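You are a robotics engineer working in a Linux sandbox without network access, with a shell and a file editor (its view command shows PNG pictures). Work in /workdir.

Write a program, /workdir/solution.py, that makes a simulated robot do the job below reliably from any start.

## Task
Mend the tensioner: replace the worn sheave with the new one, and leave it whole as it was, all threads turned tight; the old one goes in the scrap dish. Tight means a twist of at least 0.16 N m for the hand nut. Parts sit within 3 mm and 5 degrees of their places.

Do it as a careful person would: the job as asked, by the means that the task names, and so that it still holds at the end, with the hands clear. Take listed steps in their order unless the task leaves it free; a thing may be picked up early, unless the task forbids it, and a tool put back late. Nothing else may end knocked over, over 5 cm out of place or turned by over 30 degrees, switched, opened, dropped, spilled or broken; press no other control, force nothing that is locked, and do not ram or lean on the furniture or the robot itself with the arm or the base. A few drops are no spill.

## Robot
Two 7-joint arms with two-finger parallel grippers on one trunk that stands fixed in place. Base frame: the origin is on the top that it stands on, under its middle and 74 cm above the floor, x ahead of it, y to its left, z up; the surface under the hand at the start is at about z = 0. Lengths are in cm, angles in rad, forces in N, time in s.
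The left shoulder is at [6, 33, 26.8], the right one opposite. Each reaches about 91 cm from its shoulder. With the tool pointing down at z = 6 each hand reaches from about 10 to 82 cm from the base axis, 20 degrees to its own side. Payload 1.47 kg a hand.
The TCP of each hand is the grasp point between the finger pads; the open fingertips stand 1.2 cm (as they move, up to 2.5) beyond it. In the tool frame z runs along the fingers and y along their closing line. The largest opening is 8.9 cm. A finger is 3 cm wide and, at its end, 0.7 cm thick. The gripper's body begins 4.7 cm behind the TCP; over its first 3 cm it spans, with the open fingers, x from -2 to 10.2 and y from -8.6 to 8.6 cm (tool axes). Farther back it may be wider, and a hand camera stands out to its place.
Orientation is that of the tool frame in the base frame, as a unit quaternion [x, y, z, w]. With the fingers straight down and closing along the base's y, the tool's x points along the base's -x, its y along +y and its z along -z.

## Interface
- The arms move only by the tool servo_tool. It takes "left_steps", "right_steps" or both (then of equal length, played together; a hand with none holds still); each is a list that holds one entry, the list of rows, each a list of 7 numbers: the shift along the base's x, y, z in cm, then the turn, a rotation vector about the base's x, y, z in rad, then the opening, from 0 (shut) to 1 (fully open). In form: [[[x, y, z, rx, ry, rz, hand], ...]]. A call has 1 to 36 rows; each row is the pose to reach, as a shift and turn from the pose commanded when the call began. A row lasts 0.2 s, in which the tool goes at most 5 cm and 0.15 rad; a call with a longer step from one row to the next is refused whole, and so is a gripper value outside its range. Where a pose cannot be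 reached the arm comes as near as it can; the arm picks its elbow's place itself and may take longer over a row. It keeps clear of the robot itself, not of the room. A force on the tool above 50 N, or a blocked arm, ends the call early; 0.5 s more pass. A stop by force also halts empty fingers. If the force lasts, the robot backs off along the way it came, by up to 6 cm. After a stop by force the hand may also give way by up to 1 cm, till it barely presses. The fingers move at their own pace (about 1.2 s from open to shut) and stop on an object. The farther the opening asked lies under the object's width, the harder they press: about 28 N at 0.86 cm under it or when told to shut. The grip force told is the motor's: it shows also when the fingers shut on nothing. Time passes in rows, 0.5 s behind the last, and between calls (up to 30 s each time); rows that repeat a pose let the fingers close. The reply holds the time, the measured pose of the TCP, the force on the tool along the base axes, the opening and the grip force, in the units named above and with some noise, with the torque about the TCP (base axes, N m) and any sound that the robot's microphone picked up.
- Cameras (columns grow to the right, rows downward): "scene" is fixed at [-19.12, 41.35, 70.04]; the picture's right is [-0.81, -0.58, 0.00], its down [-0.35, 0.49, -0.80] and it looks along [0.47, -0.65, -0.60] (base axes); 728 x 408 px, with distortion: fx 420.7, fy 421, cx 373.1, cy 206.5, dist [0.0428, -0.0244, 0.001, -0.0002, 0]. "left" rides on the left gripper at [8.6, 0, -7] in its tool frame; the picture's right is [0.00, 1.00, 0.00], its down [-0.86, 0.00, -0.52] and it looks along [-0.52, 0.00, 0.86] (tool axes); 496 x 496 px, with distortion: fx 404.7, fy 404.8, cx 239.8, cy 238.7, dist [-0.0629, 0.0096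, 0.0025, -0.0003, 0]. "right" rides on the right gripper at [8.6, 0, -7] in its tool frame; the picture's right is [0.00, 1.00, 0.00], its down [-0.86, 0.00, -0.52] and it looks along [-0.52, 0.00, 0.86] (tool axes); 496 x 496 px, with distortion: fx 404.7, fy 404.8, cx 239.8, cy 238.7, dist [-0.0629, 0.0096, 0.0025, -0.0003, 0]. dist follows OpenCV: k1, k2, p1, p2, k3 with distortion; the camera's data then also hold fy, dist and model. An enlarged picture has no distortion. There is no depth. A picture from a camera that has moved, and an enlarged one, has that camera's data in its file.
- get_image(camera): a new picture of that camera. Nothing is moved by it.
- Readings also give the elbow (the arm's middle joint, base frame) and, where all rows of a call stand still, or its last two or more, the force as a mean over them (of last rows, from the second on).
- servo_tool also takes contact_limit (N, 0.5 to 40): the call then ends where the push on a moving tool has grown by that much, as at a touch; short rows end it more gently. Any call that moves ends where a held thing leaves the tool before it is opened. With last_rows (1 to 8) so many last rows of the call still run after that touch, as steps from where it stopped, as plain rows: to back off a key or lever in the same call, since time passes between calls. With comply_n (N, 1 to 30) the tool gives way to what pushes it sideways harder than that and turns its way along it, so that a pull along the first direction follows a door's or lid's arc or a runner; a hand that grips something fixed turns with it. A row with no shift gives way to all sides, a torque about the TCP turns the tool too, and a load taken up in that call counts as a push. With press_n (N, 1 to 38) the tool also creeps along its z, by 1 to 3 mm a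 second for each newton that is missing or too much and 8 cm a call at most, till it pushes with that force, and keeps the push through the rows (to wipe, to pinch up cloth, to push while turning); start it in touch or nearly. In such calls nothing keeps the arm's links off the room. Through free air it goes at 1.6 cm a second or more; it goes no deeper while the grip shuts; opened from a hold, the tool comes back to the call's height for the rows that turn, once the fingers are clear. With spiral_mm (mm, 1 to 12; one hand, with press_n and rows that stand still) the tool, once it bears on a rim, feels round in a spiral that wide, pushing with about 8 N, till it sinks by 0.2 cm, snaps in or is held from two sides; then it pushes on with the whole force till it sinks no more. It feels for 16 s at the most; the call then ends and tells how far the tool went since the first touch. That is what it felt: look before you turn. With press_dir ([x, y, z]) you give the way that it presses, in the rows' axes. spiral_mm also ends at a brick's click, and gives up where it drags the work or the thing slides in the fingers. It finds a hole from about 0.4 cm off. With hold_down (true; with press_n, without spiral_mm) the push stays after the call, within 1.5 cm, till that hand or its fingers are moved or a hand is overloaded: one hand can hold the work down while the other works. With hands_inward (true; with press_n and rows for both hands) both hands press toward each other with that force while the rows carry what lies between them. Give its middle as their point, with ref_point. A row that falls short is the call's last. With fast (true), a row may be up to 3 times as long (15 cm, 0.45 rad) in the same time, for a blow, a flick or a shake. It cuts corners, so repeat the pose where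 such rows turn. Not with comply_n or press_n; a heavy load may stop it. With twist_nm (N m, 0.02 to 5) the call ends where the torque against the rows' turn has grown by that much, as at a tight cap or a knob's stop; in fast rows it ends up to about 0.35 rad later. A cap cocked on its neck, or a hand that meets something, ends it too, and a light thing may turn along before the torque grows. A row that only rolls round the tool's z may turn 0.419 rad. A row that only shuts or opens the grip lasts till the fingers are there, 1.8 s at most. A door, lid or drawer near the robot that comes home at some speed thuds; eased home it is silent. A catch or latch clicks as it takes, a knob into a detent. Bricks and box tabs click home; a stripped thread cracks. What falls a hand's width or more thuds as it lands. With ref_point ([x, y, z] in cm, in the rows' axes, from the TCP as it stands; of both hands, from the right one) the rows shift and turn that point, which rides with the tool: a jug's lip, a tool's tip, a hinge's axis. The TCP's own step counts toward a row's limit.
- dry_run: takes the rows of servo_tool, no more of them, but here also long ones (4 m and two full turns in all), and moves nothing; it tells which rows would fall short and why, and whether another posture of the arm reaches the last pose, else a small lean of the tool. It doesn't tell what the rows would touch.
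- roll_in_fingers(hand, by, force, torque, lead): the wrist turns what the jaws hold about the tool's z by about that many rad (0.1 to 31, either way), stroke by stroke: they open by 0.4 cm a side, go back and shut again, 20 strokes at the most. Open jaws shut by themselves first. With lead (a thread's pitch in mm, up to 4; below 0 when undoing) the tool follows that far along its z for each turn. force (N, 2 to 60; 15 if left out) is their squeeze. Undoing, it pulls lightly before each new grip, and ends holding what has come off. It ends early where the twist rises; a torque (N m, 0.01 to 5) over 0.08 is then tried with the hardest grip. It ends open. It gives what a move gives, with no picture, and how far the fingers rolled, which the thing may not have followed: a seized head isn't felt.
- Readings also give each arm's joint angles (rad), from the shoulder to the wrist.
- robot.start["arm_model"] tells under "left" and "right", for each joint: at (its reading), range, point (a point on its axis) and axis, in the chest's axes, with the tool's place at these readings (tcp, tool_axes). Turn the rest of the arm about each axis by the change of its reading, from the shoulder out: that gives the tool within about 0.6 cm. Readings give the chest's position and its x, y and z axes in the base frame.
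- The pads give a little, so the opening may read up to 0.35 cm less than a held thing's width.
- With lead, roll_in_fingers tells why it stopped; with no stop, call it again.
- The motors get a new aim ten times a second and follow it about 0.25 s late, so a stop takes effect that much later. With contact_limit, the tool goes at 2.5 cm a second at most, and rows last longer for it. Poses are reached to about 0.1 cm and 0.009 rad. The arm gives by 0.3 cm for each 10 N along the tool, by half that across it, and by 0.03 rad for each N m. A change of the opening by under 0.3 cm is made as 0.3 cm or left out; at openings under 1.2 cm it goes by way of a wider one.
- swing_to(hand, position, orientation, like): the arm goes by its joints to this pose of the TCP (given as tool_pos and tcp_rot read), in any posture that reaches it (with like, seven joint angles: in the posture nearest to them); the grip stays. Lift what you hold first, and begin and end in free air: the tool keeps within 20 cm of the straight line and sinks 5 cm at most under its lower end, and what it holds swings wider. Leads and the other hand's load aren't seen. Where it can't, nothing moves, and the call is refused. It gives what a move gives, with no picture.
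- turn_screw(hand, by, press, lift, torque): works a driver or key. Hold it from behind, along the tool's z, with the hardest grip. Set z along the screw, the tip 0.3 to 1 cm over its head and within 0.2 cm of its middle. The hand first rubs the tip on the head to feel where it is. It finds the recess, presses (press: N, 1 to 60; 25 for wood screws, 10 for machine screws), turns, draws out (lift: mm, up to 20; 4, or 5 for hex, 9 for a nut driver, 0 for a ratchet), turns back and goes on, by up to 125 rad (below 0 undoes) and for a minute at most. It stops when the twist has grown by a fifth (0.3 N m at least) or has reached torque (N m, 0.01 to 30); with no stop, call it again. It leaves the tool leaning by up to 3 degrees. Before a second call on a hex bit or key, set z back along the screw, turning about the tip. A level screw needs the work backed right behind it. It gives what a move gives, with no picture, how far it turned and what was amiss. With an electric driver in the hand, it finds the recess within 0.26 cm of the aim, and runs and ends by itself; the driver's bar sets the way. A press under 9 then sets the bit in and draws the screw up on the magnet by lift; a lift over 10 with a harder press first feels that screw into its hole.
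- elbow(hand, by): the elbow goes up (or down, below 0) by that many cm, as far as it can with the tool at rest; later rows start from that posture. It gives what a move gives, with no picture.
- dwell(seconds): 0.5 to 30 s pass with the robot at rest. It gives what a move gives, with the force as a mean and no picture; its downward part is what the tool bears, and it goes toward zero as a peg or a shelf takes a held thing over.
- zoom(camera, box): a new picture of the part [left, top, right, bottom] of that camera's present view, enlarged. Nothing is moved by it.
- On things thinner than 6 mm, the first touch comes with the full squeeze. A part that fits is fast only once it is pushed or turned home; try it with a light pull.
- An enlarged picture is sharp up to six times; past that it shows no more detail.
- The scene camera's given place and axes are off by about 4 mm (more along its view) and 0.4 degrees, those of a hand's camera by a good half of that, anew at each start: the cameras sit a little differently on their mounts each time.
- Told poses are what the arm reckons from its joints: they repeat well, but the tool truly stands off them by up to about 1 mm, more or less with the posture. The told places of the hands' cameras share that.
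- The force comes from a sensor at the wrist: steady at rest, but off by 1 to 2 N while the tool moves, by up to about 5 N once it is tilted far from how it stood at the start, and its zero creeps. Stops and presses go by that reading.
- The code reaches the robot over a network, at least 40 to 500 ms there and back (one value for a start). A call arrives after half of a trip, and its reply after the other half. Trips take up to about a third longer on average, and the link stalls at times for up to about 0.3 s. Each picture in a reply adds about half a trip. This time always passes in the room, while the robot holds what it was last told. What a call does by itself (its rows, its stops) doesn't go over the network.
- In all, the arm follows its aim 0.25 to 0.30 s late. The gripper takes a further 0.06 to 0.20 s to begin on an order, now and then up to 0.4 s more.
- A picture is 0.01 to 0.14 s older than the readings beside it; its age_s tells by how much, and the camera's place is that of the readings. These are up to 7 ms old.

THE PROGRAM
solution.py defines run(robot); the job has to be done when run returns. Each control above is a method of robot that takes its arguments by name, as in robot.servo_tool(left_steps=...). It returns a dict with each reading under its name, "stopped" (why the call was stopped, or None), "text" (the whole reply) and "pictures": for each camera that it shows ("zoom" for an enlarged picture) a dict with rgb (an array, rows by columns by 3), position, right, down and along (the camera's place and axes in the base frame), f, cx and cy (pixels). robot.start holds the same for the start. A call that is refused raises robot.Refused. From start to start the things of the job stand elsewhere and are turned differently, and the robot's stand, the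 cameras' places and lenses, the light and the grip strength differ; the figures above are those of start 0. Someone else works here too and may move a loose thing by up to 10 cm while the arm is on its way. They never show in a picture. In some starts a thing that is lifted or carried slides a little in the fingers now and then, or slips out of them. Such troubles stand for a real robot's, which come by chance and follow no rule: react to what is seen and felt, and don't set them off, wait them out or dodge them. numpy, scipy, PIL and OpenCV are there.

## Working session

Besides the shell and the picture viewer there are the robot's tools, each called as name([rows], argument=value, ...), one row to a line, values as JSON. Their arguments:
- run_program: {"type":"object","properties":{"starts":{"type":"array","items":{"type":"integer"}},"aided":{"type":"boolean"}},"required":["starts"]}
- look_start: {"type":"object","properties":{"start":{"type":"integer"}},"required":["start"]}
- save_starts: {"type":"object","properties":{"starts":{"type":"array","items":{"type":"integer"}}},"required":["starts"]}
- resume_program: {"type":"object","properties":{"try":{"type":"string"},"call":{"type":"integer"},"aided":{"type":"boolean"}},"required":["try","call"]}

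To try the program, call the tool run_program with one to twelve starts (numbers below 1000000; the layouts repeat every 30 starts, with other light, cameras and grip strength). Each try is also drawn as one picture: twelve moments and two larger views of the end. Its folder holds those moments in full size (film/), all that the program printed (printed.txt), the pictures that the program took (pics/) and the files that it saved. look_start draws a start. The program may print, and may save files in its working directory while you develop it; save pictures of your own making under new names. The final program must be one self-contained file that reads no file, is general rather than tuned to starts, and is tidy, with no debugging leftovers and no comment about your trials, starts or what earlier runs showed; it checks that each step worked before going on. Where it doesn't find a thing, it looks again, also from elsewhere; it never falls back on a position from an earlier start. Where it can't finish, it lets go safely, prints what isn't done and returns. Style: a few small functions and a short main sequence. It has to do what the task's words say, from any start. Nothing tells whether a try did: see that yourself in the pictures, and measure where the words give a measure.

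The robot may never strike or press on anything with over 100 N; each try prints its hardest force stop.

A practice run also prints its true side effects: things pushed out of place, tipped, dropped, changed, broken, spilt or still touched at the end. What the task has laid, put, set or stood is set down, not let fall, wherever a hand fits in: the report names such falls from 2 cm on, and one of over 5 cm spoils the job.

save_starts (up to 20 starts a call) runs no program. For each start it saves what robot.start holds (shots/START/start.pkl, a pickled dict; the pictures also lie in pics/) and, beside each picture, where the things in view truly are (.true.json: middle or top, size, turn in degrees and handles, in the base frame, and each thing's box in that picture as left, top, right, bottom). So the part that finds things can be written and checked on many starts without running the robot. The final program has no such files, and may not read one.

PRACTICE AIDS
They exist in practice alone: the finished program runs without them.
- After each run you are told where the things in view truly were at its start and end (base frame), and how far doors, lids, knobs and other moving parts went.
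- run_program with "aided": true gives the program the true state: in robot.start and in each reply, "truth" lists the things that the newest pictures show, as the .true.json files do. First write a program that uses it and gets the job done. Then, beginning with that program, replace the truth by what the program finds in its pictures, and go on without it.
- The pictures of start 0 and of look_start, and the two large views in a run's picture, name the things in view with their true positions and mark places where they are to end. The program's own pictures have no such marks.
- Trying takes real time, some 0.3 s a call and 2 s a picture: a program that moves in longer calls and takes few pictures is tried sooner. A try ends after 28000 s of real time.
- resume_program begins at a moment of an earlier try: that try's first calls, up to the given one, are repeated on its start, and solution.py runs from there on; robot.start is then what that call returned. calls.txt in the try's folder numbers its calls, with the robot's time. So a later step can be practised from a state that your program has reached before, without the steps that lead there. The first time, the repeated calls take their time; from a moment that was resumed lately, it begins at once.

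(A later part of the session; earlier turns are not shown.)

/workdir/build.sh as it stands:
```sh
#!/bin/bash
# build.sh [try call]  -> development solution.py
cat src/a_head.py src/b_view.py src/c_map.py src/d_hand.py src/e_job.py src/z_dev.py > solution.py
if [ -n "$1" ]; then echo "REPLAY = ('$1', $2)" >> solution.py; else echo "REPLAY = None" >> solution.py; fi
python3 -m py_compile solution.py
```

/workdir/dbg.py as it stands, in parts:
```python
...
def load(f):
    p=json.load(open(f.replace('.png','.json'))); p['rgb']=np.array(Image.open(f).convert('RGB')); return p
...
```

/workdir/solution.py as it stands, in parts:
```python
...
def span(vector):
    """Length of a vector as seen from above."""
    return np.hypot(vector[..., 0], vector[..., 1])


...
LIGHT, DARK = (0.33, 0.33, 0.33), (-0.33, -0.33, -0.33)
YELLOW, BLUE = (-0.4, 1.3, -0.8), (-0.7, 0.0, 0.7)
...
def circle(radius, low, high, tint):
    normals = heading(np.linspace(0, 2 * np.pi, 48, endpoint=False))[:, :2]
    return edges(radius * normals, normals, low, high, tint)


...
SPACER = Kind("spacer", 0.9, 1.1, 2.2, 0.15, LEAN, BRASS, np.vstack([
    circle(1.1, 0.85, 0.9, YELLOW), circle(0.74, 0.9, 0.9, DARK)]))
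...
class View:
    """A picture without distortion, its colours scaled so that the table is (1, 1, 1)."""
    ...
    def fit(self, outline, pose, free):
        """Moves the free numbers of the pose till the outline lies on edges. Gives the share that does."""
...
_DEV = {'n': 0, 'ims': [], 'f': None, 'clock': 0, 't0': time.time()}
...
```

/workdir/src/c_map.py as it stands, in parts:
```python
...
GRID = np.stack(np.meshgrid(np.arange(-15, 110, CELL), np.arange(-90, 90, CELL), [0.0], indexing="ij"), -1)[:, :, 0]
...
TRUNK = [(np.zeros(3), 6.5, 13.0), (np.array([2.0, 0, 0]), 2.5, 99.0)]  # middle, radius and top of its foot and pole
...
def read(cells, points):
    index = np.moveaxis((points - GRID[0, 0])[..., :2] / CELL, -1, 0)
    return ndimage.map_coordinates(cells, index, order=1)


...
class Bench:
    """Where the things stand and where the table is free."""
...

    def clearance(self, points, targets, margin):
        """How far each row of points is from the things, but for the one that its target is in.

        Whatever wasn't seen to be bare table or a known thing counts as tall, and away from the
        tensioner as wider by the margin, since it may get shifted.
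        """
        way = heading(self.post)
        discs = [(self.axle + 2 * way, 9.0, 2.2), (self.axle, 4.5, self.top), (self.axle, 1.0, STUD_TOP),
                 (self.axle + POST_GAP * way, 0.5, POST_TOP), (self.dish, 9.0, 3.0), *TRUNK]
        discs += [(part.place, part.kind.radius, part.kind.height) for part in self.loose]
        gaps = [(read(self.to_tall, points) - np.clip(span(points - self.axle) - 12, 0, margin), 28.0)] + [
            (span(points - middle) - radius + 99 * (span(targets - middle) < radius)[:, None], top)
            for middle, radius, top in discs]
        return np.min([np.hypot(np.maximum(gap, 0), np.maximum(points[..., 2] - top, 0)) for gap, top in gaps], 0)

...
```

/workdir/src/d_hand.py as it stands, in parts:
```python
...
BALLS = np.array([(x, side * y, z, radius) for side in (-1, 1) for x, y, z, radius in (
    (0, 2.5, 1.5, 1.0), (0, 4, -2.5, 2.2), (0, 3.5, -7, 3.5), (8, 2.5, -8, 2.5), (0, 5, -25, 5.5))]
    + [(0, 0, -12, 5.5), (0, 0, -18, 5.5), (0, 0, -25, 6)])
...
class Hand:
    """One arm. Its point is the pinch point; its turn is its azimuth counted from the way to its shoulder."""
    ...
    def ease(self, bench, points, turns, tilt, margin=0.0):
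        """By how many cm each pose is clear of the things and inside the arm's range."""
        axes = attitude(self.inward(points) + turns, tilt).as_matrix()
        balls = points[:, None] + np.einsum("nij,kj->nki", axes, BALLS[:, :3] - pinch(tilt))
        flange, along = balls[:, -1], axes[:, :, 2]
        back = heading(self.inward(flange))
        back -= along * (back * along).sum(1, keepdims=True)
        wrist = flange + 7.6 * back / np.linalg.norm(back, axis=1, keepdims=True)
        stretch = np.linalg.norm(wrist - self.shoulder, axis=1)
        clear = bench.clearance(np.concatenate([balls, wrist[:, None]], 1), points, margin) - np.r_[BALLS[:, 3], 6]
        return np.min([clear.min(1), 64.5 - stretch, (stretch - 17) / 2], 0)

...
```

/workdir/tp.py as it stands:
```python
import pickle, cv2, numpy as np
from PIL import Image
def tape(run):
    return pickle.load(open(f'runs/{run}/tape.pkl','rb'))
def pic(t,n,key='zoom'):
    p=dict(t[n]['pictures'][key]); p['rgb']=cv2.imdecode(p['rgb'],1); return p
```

```bash
cd /workdir && grep '^[(=]' runs/023_start12/log.txt | cut -c1-200; grep -v '^[(=]' runs/023_start12/log.txt | sort | uniq -c; cat kin.py
```

```text
== right
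(23, -25) 21.0 0.0 ............ . ............ inward -154
(23, -25) 13.3 0.0 ............ . ............ inward -154
(23, -25)  6.0 0.6 ......xxxxxx x xxxxxxxxx... inward -154
(23, -25) 12.0 0.6 bbbbbbbbbbbb b bbbbbbbbbbbb inward -154
(23, -25) 18.5 0.6 xxxxxxxxxxxx x xxxx........ inward -154
(23, -20) 21.0 0.0 ............ . ............ inward -142
(23, -20) 13.3 0.0 ............ . ............ inward -142
(23, -20)  6.0 0.6 ......xxxxxx x xxxxxxx..... inward -142
(23, -20) 12.0 0.6 bbbbbbbbbbbb b bbbbbbbbbbb. inward -142
(23, -20) 18.5 0.6 bbbbbbbbbbbb b bbbbbbbbbbbb inward -142
(28, -25) 21.0 0.0 ............ . ............ inward -160
(28, -25) 13.3 0.0 ............ . ............ inward -160
(28, -25)  6.0 0.6 .......xxxxx x xxxxxx...... inward -160
(28, -25) 12.0 0.6 bbbbbbbbbbbb b bbbbbbbbbbb. inward -160
(28, -25) 18.5 0.6 xxxxxxxxxxxx x xxxxxxxxxxxx inward -160
(28, -20) 21.0 0.0 ............ . ............ inward -149
(28, -20) 13.3 0.0 ............ . ............ inward -149
(28, -20)  6.0 0.6 .......xxxxx x xxxxx....... inward -149
(28, -20) 12.0 0.6 .........xxx x xxx......... inward -149
(28, -20) 18.5 0.6 ............ . ............ inward -149
(23, -15) 21.0 0.0 ............ . ............ inward -133
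(23, -15) 13.3 0.0 ............ . ............ inward -133
(23, -15)  6.0 0.6 .......xxxxx x xxxxx....... inward -133
(23, -15) 12.0 0.6 .........xxx x xxxx........ inward -133
(23, -15) 18.5 0.6 ............ . ............ inward -133
(28, -15) 21.0 0.0 ............ . ............ inward -140
(28, -15) 13.3 0.0 ............ . ............ inward -140
(28, -15)  6.0 0.6 ..xxxxxxxxxx x xxxxxxxxxxx. inward -140
(28, -15) 12.0 0.6 ..........xx x xx.......... inward -140
(28, -15) 18.5 0.6 ............ . ............ inward -140
(23, -10) 21.0 0.0 ............ . ............ inward -126
(23, -10) 13.3 0.0 ............ . ............ inward -126
(23, -10)  6.0 0.6 .xxxxxxxxxxx x xxxxxxxxx... inward -126
(23, -10) 12.0 0.6 ..........xx x x........... inward -126
(23, -10) 18.5 0.6 ............ . ............ inward -126
(23, -5) 21.0 0.0 ............ . ............ inward -121
(23, -5) 13.3 0.0 ............ . ............ inward -121
(23, -5)  6.0 0.6 ............ . ............ inward -121
(23, -5) 12.0 0.6 ............ . ............ inward -121
(23, -5) 18.5 0.6 ............ . ............ inward -121
== left
(23, -25) 21.0 0.0 oooooooooooo o oooooooooooo inward 106
(23, -25) 13.3 0.0 oooooooooooo o oooooooooooo inward 106
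(23, -25)  6.0 0.6 x........... . ...bbbbbbbbb inward 106
(23, -25) 12.0 0.6 x........... . ..oooooooooo inward 106
(23, -25) 18.5 0.6 oo.........o o oooooooooooo inward 106
(23, -20) 21.0 0.0 oooooooo..oo o oooooooooooo inward 107
(23, -20) 13.3 0.0 ooooooooo... . ............ inward 107
(23, -20)  6.0 0.6 ............ . ....oooooooo inward 107
(23, -20) 12.0 0.6 ............ . ....oooooooo inward 107
(23, -20) 18.5 0.6 ............ . .ooooooooooo inward 107
(28, -25) 21.0 0.0 oooo........ . ............ inward 110
(28, -25) 13.3 0.0 ooooo....... . ............ inward 110
(28, -25)  6.0 0.6 x........... . ...bbbbbbbbb inward 110
(28, -25) 12.0 0.6 xx.......... . ...ooooooooo inward 110
(28, -25) 18.5 0.6 xx.......... . ...ooooooooo inward 110
(28, -20) 21.0 0.0 ............ . ............ inward 112
(28, -20) 13.3 0.0 ............ . ............ inward 112
(28, -20)  6.0 0.6 ............ . .....bbbbbbb inward 112
(28, -20) 12.0 0.6 ............ . ....oooooooo inward 112
(28, -20) 18.5 0.6 ............ . .....ooooooo inward 112
(23, -15) 21.0 0.0 oooooooo.... . ............ inward 109
(23, -15) 13.3 0.0 ............ . ............ inward 109
(23, -15)  6.0 0.6 ............ . ......oooooo inward 109
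(23, -15) 12.0 0.6 ............ . ......oooooo inward 109
(23, -15) 18.5 0.6 ............ . .....ooooooo inward 109
(28, -15) 21.0 0.0 ............ . ............ inward 114
(28, -15) 13.3 0.0 ............ . ............ inward 114
(28, -15)  6.0 0.6 ............ . ......bbbbbb inward 114
(28, -15) 12.0 0.6 ............ . ......oooooo inward 114
(28, -15) 18.5 0.6 ............ . .......ooooo inward 114
(23, -10) 21.0 0.0 ............ . ............ inward 111
(23, -10) 13.3 0.0 ............ . ............ inward 111
(23, -10)  6.0 0.6 ............ . .......ooooo inward 111
(23, -10) 12.0 0.6 ............ . .......bbbbb inward 111
(23, -10) 18.5 0.6 ............ . ........oooo inward 111
(23, -5) 21.0 0.0 ............ . ............ inward 114
(23, -5) 13.3 0.0 ............ . ............ inward 114
(23, -5)  6.0 0.6 ............ . ..........oo inward 114
(23, -5) 12.0 0.6 ............ . .........ooo inward 114
(23, -5) 18.5 0.6 ............ . ............ inward 114
     12 joint 2, 4 at its end (1 is at the shoulder)
     14 joint 4 at its end (1 is at the shoulder)
      5 the arm is stretched
import numpy as np, pickle
from scipy.spatial.transform import Rotation as Rot
from scipy.optimize import least_squares
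np.set_printoptions(precision=2, suppress=True, linewidth=200)
st=pickle.load(open('shots/0/start.pkl','rb'))
class K:
    def __init__(s,side):
        m=st['arm_model'][side]; s.m=m
        s.at=np.array(m['at']); s.rng=np.array(m['range']); s.pt=np.array(m['point'])+[0,0,26.8]; s.ax=np.array(m['axis'])
        s.tcp=np.array(m['tcp'])+[0,0,26.8]; s.R=np.array(m['tool_axes']).T
    def fk(s,q):
        R=np.eye(3); t=np.zeros(3); pts=[]; axs=[]
        for i in range(7):
            pts.append(R@s.pt[i]+t); axs.append(R@s.ax[i])
            Ri=Rot.from_rotvec(s.ax[i]/np.linalg.norm(s.ax[i])*(q[i]-s.at[i])).as_matrix()
            t=R@(s.pt[i]-Ri@s.pt[i])+t; R=R@Ri
        return R@s.tcp+t, R@s.R, np.array(pts), np.array(axs)
if __name__=='__main__':
    for side in ('left','right'):
        k=K(side); p,R,pts,axs=k.fk(np.zeros(7)); print(side,p,R,pts,axs,sep='\n')
```

```bash
cd /workdir && python3 - <<'EOF'
import re
p='src/c_map.py'; s=open(p).read()
s=s.replace('''    def clearance(self, points, targets, margin):
        """How far each row of points is from the things, but for the one that its target is in.
''','''    def clearance(self, points, targets, margin, other_arm):
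        """How far each row of points is from the things, but for the one that its target is in.
''')
s=s.replace('''(self.dish, 9.0, 3.0), *TRUNK]''','''(self.dish, 9.0, 3.0), *TRUNK]''')
s=s.replace('''        gaps = [(read(self.to_tall, points) - np.clip(span(points - self.axle) - 12, 0, margin), 28.0)] + [
            (span(points - middle) - radius + 99 * (span(targets - middle) < radius)[:, None], top)
            for middle, radius, top in discs]
''','''        gaps = [(span(points - middle) - radius + 99 * (span(targets - middle) < radius)[:, None], top)
                for middle, radius, top in discs]
        gaps += [(read(self.to_tall, points) - np.clip(span(points - self.axle) - 12, 0, margin), 28.0),
                 (span(points - other_arm) - 12.5, 99.0)]
''')
open(p,'w').write(s)
p='src/d_hand.py'; s=open(p).read()
s=s.replace('''        clear = bench.clearance(np.concatenate([balls, wrist[:, None]], 1), points, margin) - np.r_[BALLS[:, 3], 6]
        return np.min([clear.min(1), 64.5 - stretch, (stretch - 17) / 2], 0)''','''        balls = np.concatenate([balls, wrist[:, None]], 1)
        clear = bench.clearance(balls, points, margin, self.other.shoulder + [2, 0, 0]) - np.r_[BALLS[:, 3], 6]
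        return np.min([clear.min(1), 64.5 - stretch, (stretch - 17) / 2], 0)''')
open(p,'w').write(s)
EOF
./build.sh; cat > t9.py <<'EOF'
import pickle,types
exec(open('solution.py').read())
R=types.SimpleNamespace(start=None); hands={'left':Hand(R,'left'),'right':Hand(R,'right')}
hands['left'].other,hands['right'].other=hands['right'],hands['left']
b=Bench.__new__(Bench); b.post=np.array(0.); b.loose=[]; b.top=0; b.to_tall=np.full(GRID.shape[:2],50.); b.dish=np.array([200.,0,0])
for side,axle,z,tilt,s in pickle.load(open('runs/023_start12/reach.pkl','rb')):
    b.axle=np.array([*axle,0.]); h=hands[side]; turns=np.linspace(-2.4,2.4,25)
    e=h.ease(b,np.tile([*axle,z],(25,1)).astype(float),turns,tilt)
    m=''.join('#' if x<0 else str(min(int(x),9)) for x in e)
    print(side,axle,'%4.1f %.1f'%(z,tilt),s[:12],s[12],s[13:],'  ',m[:12],m[12],m[13:])
EOF
python3 t9.py
```

```text
right (23, -25) 21.0 0.0 ............ . ............    333333333333 3 333333333333
right (23, -25) 13.3 0.0 ............ . ............    000000000000 0 000000000000
right (23, -25)  6.0 0.6 ......xxxxxx x xxxxxxxxx...    ###00####### # ############
right (23, -25) 12.0 0.6 bbbbbbbbbbbb b bbbbbbbbbbbb    111110###### # ######011122
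right (23, -25) 18.5 0.6 xxxxxxxxxxxx x xxxx........    66543210#### # ####01234567
right (23, -20) 21.0 0.0 ............ . ............    444444444444 4 444444444444
right (23, -20) 13.3 0.0 ............ . ............    111111111111 1 111111111111
right (23, -20)  6.0 0.6 ......xxxxxx x xxxxxxx.....    ##0110###### # ############
right (23, -20) 12.0 0.6 bbbbbbbbbbbb b bbbbbbbbbbb.    111111###### # ######111223
right (23, -20) 18.5 0.6 bbbbbbbbbbbb b bbbbbbbbbbbb    66654320#### # ####02345677
right (28, -25) 21.0 0.0 ............ . ............    444444444444 4 444444444444
right (28, -25) 13.3 0.0 ............ . ............    211112222222 2 222211122222
right (28, -25)  6.0 0.6 .......xxxxx x xxxxxx......    ###010###### # ############
right (28, -25) 12.0 0.6 bbbbbbbbbbbb b bbbbbbbbbbb.    1111110##### # #####0111122
right (28, -25) 18.5 0.6 xxxxxxxxxxxx x xxxxxxxxxxxx    666653210### # ###012356677
right (28, -20) 21.0 0.0 ............ . ............    555555555555 5 555555555555
right (28, -20) 13.3 0.0 ............ . ............    111122222222 2 222111122222
right (28, -20)  6.0 0.6 .......xxxxx x xxxxx.......    ##01110##### # ############
right (28, -20) 12.0 0.6 .........xxx x xxx.........    1111121##### # #####1111123
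right (28, -20) 18.5 0.6 ............ . ............    666654310### # ###013456777
right (23, -15) 21.0 0.0 ............ . ............    555555555555 5 555555555555
right (23, -15) 13.3 0.0 ............ . ............    112222222222 2 211112222222
right (23, -15)  6.0 0.6 .......xxxxx x xxxxx.......    #01121###### # ############
right (23, -15) 12.0 0.6 .........xxx x xxxx........    1111220##### # #####0112233
right (23, -15) 18.5 0.6 ............ . ............    653222210### # ###012456777
right (28, -15) 21.0 0.0 ............ . ............    666666666666 6 666666666666
right (28, -15) 13.3 0.0 ............ . ............    111222334443 3 221111223344
right (28, -15)  6.0 0.6 ..xxxxxxxxxx x xxxxxxxxxxx.    #001221##### # ############
right (28, -15) 12.0 0.6 ..........xx x xx..........    11112220#### # ####01111223
right (28, -15) 18.5 0.6 ............ . ............    6666653210## # ##0123567777
right (23, -10) 21.0 0.0 ............ . ............    666666666666 6 666666666666
right (23, -10) 13.3 0.0 ............ . ............    112233444332 2 211112233444
right (23, -10)  6.0 0.6 .xxxxxxxxxxx x xxxxxxxxx...    011######### # ############
right (23, -10) 12.0 0.6 ..........xx x x...........    111######### # ####01112333
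right (23, -10) 18.5 0.6 ............ . ............    641#####00## # ##0123567787
right (23, -5) 21.0 0.0 ............ . ............    788888888888 8 777788888888
right (23, -5) 13.3 0.0 ............ . ............    122233444332 2 111122233444
right (23, -5)  6.0 0.6 ............ . ............    011######### # ############
right (23, -5) 12.0 0.6 ............ . ............    111######### # ###011122332
right (23, -5) 18.5 0.6 ............ . ............    631######00# # #01235677777
left (23, -25) 21.0 0.0 oooooooooooo o oooooooooooo    ############ # ############
left (23, -25) 13.3 0.0 oooooooooooo o oooooooooooo    ############ # ############
left (23, -25)  6.0 0.6 x........... . ...bbbbbbbbb    ############ # ############
left (23, -25) 12.0 0.6 x........... . ..oooooooooo    ####000##### # ############
left (23, -25) 18.5 0.6 oo.........o o oooooooooooo    ####000##### # ############
left (23, -20) 21.0 0.0 oooooooo..oo o oooooooooooo    ############ # #######01110
left (23, -20) 13.3 0.0 ooooooooo... . ............    ############ # #######01110
left (23, -20)  6.0 0.6 ............ . ....oooooooo    ###########0 1 10##########
left (23, -20) 12.0 0.6 ............ . ....oooooooo    212222111111 1 10##########
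left (23, -20) 18.5 0.6 ............ . .ooooooooooo    012222332221 1 10##########
left (28, -25) 21.0 0.0 oooo........ . ............    0########### # ###012333210
left (28, -25) 13.3 0.0 ooooo....... . ............    0########### # ###012333210
left (28, -25)  6.0 0.6 x........... . ...bbbbbbbbb    ###########0 1 1###########
left (28, -25) 12.0 0.6 xx.......... . ...ooooooooo    ##1322111111 1 1###########
left (28, -25) 18.5 0.6 xx.......... . ...ooooooooo    ###254443333 2 1###########
left (28, -20) 21.0 0.0 ............ . ............    121001000111 0 011123455543
left (28, -20) 13.3 0.0 ............ . ............    121001000111 0 011123433221
left (28, -20)  6.0 0.6 ............ . .....bbbbbbb    ###########0 1 12##########
left (28, -20) 12.0 0.6 ............ . ....oooooooo    033322111111 1 12##########
left (28, -20) 18.5 0.6 ............ . .....ooooooo    #14677666656 5 42##########
left (23, -15) 21.0 0.0 oooooooo.... . ............    001100000001 1 000011234444
left (23, -15) 13.3 0.0 ............ . ............    001100000001 1 000011233222
left (23, -15)  6.0 0.6 ............ . ......oooooo    ###########0 1 120#########
left (23, -15) 12.0 0.6 ............ . ......oooooo    223322111111 1 120#########
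left (23, -15) 18.5 0.6 ............ . .....ooooooo    555556666655 3 220#########
left (28, -15) 21.0 0.0 ............ . ............    454333333454 4 334456788876
left (28, -15) 13.3 0.0 ............ . ............    344333222111 2 223344433221
left (28, -15)  6.0 0.6 ............ . ......bbbbbb    ###########0 1 1220########
left (28, -15) 12.0 0.6 ............ . ......oooooo    233321111111 1 2220########
left (28, -15) 18.5 0.6 ............ . .......ooooo    358777666666 6 6630########
left (23, -10) 21.0 0.0 ............ . ............    445544444445 5 444445677887
left (23, -10) 13.3 0.0 ............ . ............    344433222111 2 223344433221
left (23, -10)  6.0 0.6 ............ . .......ooooo    ###########0 1 0#0#########
left (23, -10) 12.0 0.6 ............ . .......bbbbb    233322111111 1 0#0#########
left (23, -10) 18.5 0.6 ............ . ........oooo    777777666655 3 0#0#########
left (23, -5) 21.0 0.0 ............ . ............    888888888777 8 888899888887
left (23, -5) 13.3 0.0 ............ . ............    344433222111 2 223344433221
left (23, -5)  6.0 0.6 ............ . ..........oo    ###########0 1 1###########
left (23, -5) 12.0 0.6 ............ . .........ooo    233322111111 1 1###########
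left (23, -5) 18.5 0.6 ............ . ............    778777665433 3 1###########
```

```bash
cd /workdir && cat > t10.py <<'EOF'
import re,sys
from tp import *
exec(open('solution.py').read())
_DEV['f']=open('/dev/null','w')
outl={'old':SPACER.outline,
 'yy':np.vstack([circle(1.1,0.85,0.9,YELLOW),circle(0.74,0.9,0.9,tuple(-np.array(YELLOW)))]),
 'outer':circle(1.1,0.85,0.9,YELLOW),
 'outer2':np.vstack([circle(1.1,0.85,0.9,YELLOW),circle(1.1,0.85,0.9,YELLOW),circle(0.74,0.9,0.9,DARK)])}
rng=np.random.default_rng(0)
for run,me in (('021_start5',(0.2,0.0,0)),('015_start17',None)):
    t=tape(run); zs=[i for i,r in enumerate(t) if r.get('_name')=='zoom']
    table=np.median([pic(t,i)['rgb'][:200:4,::4] for i in zs[:8]],(0,1,2))
    for l in open(f'runs/{run}/log.txt'):
        m=re.match(r'\[(\d+) .*?\] measure (\w+) \[(.*?)\] ([\d.]+) off \[(.*?)\]',l)
        if not m or m[2]!='spacer': continue
        n=int(m[1]); pose=np.array(m[3].split(),float); off=np.array(m[5].split(),float)
        place=pose[:3]-off
        if place[2]<14: continue
        v=View(pic(t,n),table,np.zeros(3))
        place=place+([0.2,0.07,0] if me else [0.2,0.05,0])
        if me: s=place-v.eye; v.eye=v.eye+s*0.42/s[2]*-1*-1*-1
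        line=f'{n} '
        for name,o in outl.items():
            res=[]
            for k in range(8):
                st=place+np.r_[rng.uniform(-.15,.15,2),0]
                b,mb=v.fit(o,np.r_[st,0,0,0],(0,1,2)); ray=b[:3]-v.eye; c=v.eye+ray*(place[2]-v.eye[2])/ray[2]
                res.append([*(c-place)[:2],b[2]-place[2],mb])
            res=np.array(res); line+=f' | {name} {np.median(res,0)} sp {np.ptp(res,axis=0)[:3].round(2)}'
        print(line)
EOF
python3 t10.py
```

```text
256  | old [ 0.03 -0.06 -0.89  0.83] sp [0. 0. 0.] | yy [ 0.02 -0.02 -1.26  0.71] sp [0.   0.   0.01] | outer [-0.03 -0.01  0.11  0.49] sp [0.11 0.05 1.03] | outer2 [ 0.03 -0.06 -0.89  0.84] sp [0.04 0.05 0.93]
270  | old [-0.06  0.07 -0.83  0.78] sp [0. 0. 0.] | yy [-0.08  0.1  -1.16  0.71] sp [0. 0. 0.] | outer [-0.05  0.07 -0.86  0.83] sp [0. 0. 0.] | outer2 [-0.06  0.07 -0.83  0.78] sp [0. 0. 0.]
284  | old [-0.03 -0.02 -0.85  0.76] sp [0.   0.   0.01] | yy [-0.04  0.02 -1.18  0.66] sp [0.   0.   0.01] | outer [-0.03 -0.02 -0.84  0.75] sp [0.   0.   0.01] | outer2 [-0.03 -0.02 -0.85  0.77] sp [0.   0.   0.01]
298  | old [ 0.03 -0.01 -0.88  0.79] sp [0.03 0.04 0.75] | yy [ 0.02  0.02 -1.22  0.73] sp [0. 0. 0.] | outer [ 0.04  0.01 -0.82  0.75] sp [0.01 0.02 0.08] | outer2 [ 0.03 -0.01 -0.83  0.73] sp [0.03 0.05 0.77]
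312  | old [ 0.05  0.   -0.81  0.75] sp [0.   0.   0.01] | yy [ 0.03  0.04 -1.16  0.68] sp [0. 0. 0.] | outer [ 0.05  0.   -0.8   0.75] sp [0.   0.   0.01] | outer2 [ 0.05  0.   -0.8   0.74] sp [0. 0. 0.]
326  | old [ 0.01 -0.03 -0.84  0.79] sp [0.   0.   0.01] | yy [-0.01  0.01 -1.16  0.69] sp [0. 0. 0.] | outer [ 0.01 -0.03 -0.84  0.77] sp [0. 0. 0.] | outer2 [ 0.01 -0.03 -0.84  0.77] sp [0. 0. 0.]
340  | old [-0.05 -0.03 -0.91  0.79] sp [0.   0.   0.01] | yy [-0.07  0.   -1.25  0.71] sp [0. 0. 0.] | outer [-0.06 -0.04 -0.9   0.75] sp [0. 0. 0.] | outer2 [-0.06 -0.03 -0.91  0.79] sp [0. 0. 0.]
372  | old [ 0.01 -0.   -0.83  0.82] sp [0. 0. 0.] | yy [-0.    0.04 -1.17  0.71] sp [0. 0. 0.] | outer [ 0.02 -0.   -0.78  0.79] sp [0. 0. 0.] | outer2 [ 0.01 -0.   -0.82  0.78] sp [0. 0. 0.]
386  | old [-0.07  0.06 -0.79  0.75] sp [0. 0. 0.] | yy [-0.08  0.1  -1.19  0.7 ] sp [0. 0. 0.] | outer [-0.08  0.05 -0.7   0.79] sp [0. 0. 0.] | outer2 [-0.07  0.06 -0.77  0.75] sp [0. 0. 0.]
400  | old [ 0.05 -0.06 -0.84  0.75] sp [0. 0. 0.] | yy [ 0.04 -0.02 -1.23  0.71] sp [0. 0. 0.] | outer [ 0.05 -0.07 -0.78  0.71] sp [0. 0. 0.] | outer2 [ 0.05 -0.06 -0.82  0.75] sp [0. 0. 0.]
414  | old [-0.01 -0.06 -0.86  0.75] sp [0. 0. 0.] | yy [-0.02 -0.02 -1.21  0.68] sp [0. 0. 0.] | outer [-0.   -0.06 -0.8   0.75] sp [0. 0. 0.] | outer2 [-0.01 -0.06 -0.85  0.76] sp [0. 0. 0.]
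428  | old [ 0.03 -0.02 -0.82  0.73] sp [0.   0.   0.01] | yy [ 0.01  0.01 -1.2   0.68] sp [0. 0. 0.] | outer [ 0.02 -0.03 -0.74  0.67] sp [0.   0.   0.02] | outer2 [ 0.03 -0.03 -0.8   0.71] sp [0.06 0.23 2.78]
442  | old [ 0.1  -0.05 -0.79  0.76] sp [0. 0. 0.] | yy [ 0.08 -0.02 -1.15  0.69] sp [0. 0. 0.] | outer [ 0.1  -0.06 -0.74  0.77] sp [0. 0. 0.] | outer2 [ 0.1  -0.05 -0.78  0.76] sp [0. 0. 0.]
456  | old [-0.02 -0.   -0.83  0.81] sp [0.09 0.18 2.67] | yy [-0.04  0.04 -1.21  0.72] sp [0. 0. 0.] | outer [-0.03 -0.01 -0.78  0.78] sp [0. 0. 0.] | outer2 [-0.02 -0.   -0.81  0.82] sp [0. 0. 0.]
225  | old [-0.   -0.01 -0.07  0.86] sp [0. 0. 0.] | yy [-0.03  0.02 -0.45  0.68] sp [0. 0. 0.] | outer [ 0.   -0.01 -0.05  0.83] sp [0. 0. 0.] | outer2 [-0.   -0.01 -0.07  0.87] sp [0. 0. 0.]
229  | old [ 0.03  0.06 -0.1   0.84] sp [0. 0. 0.] | yy [-0.    0.09 -0.52  0.71] sp [0. 0. 0.] | outer [ 0.04  0.06 -0.08  0.85] sp [0. 0. 0.] | outer2 [ 0.03  0.06 -0.1   0.85] sp [0. 0. 0.]
271  | old [ 0.03  0.   -0.    0.92] sp [0. 0. 0.] | yy [ 0.    0.03 -0.35  0.71] sp [0. 0. 0.] | outer [0.04 0.   0.05 0.79] sp [0. 0. 0.] | outer2 [0.03 0.   0.01 0.91] sp [0. 0. 0.]
275  | old [-0.02  0.06 -0.05  0.88] sp [0. 0. 0.] | yy [-0.05  0.09 -0.43  0.68] sp [0.   0.   0.01] | outer [-0.01  0.05  0.01  0.81] sp [0. 0. 0.] | outer2 [-0.02  0.06 -0.03  0.87] sp [0. 0. 0.]
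```

```bash
cd /workdir && python3 -c "
from tp import *
t=tape('021_start5'); t2=tape('015_start17')
ims=[pic(t,n)['rgb'] for n in (256,340,372)]+[pic(t2,n)['rgb'] for n in (225,)]
print(ims[0].shape)
Image.fromarray(np.hstack([cv2.resize(i,(480,480)) for i in ims])).save('tmp/a.png')"
```

```text
(496, 496, 3)
```

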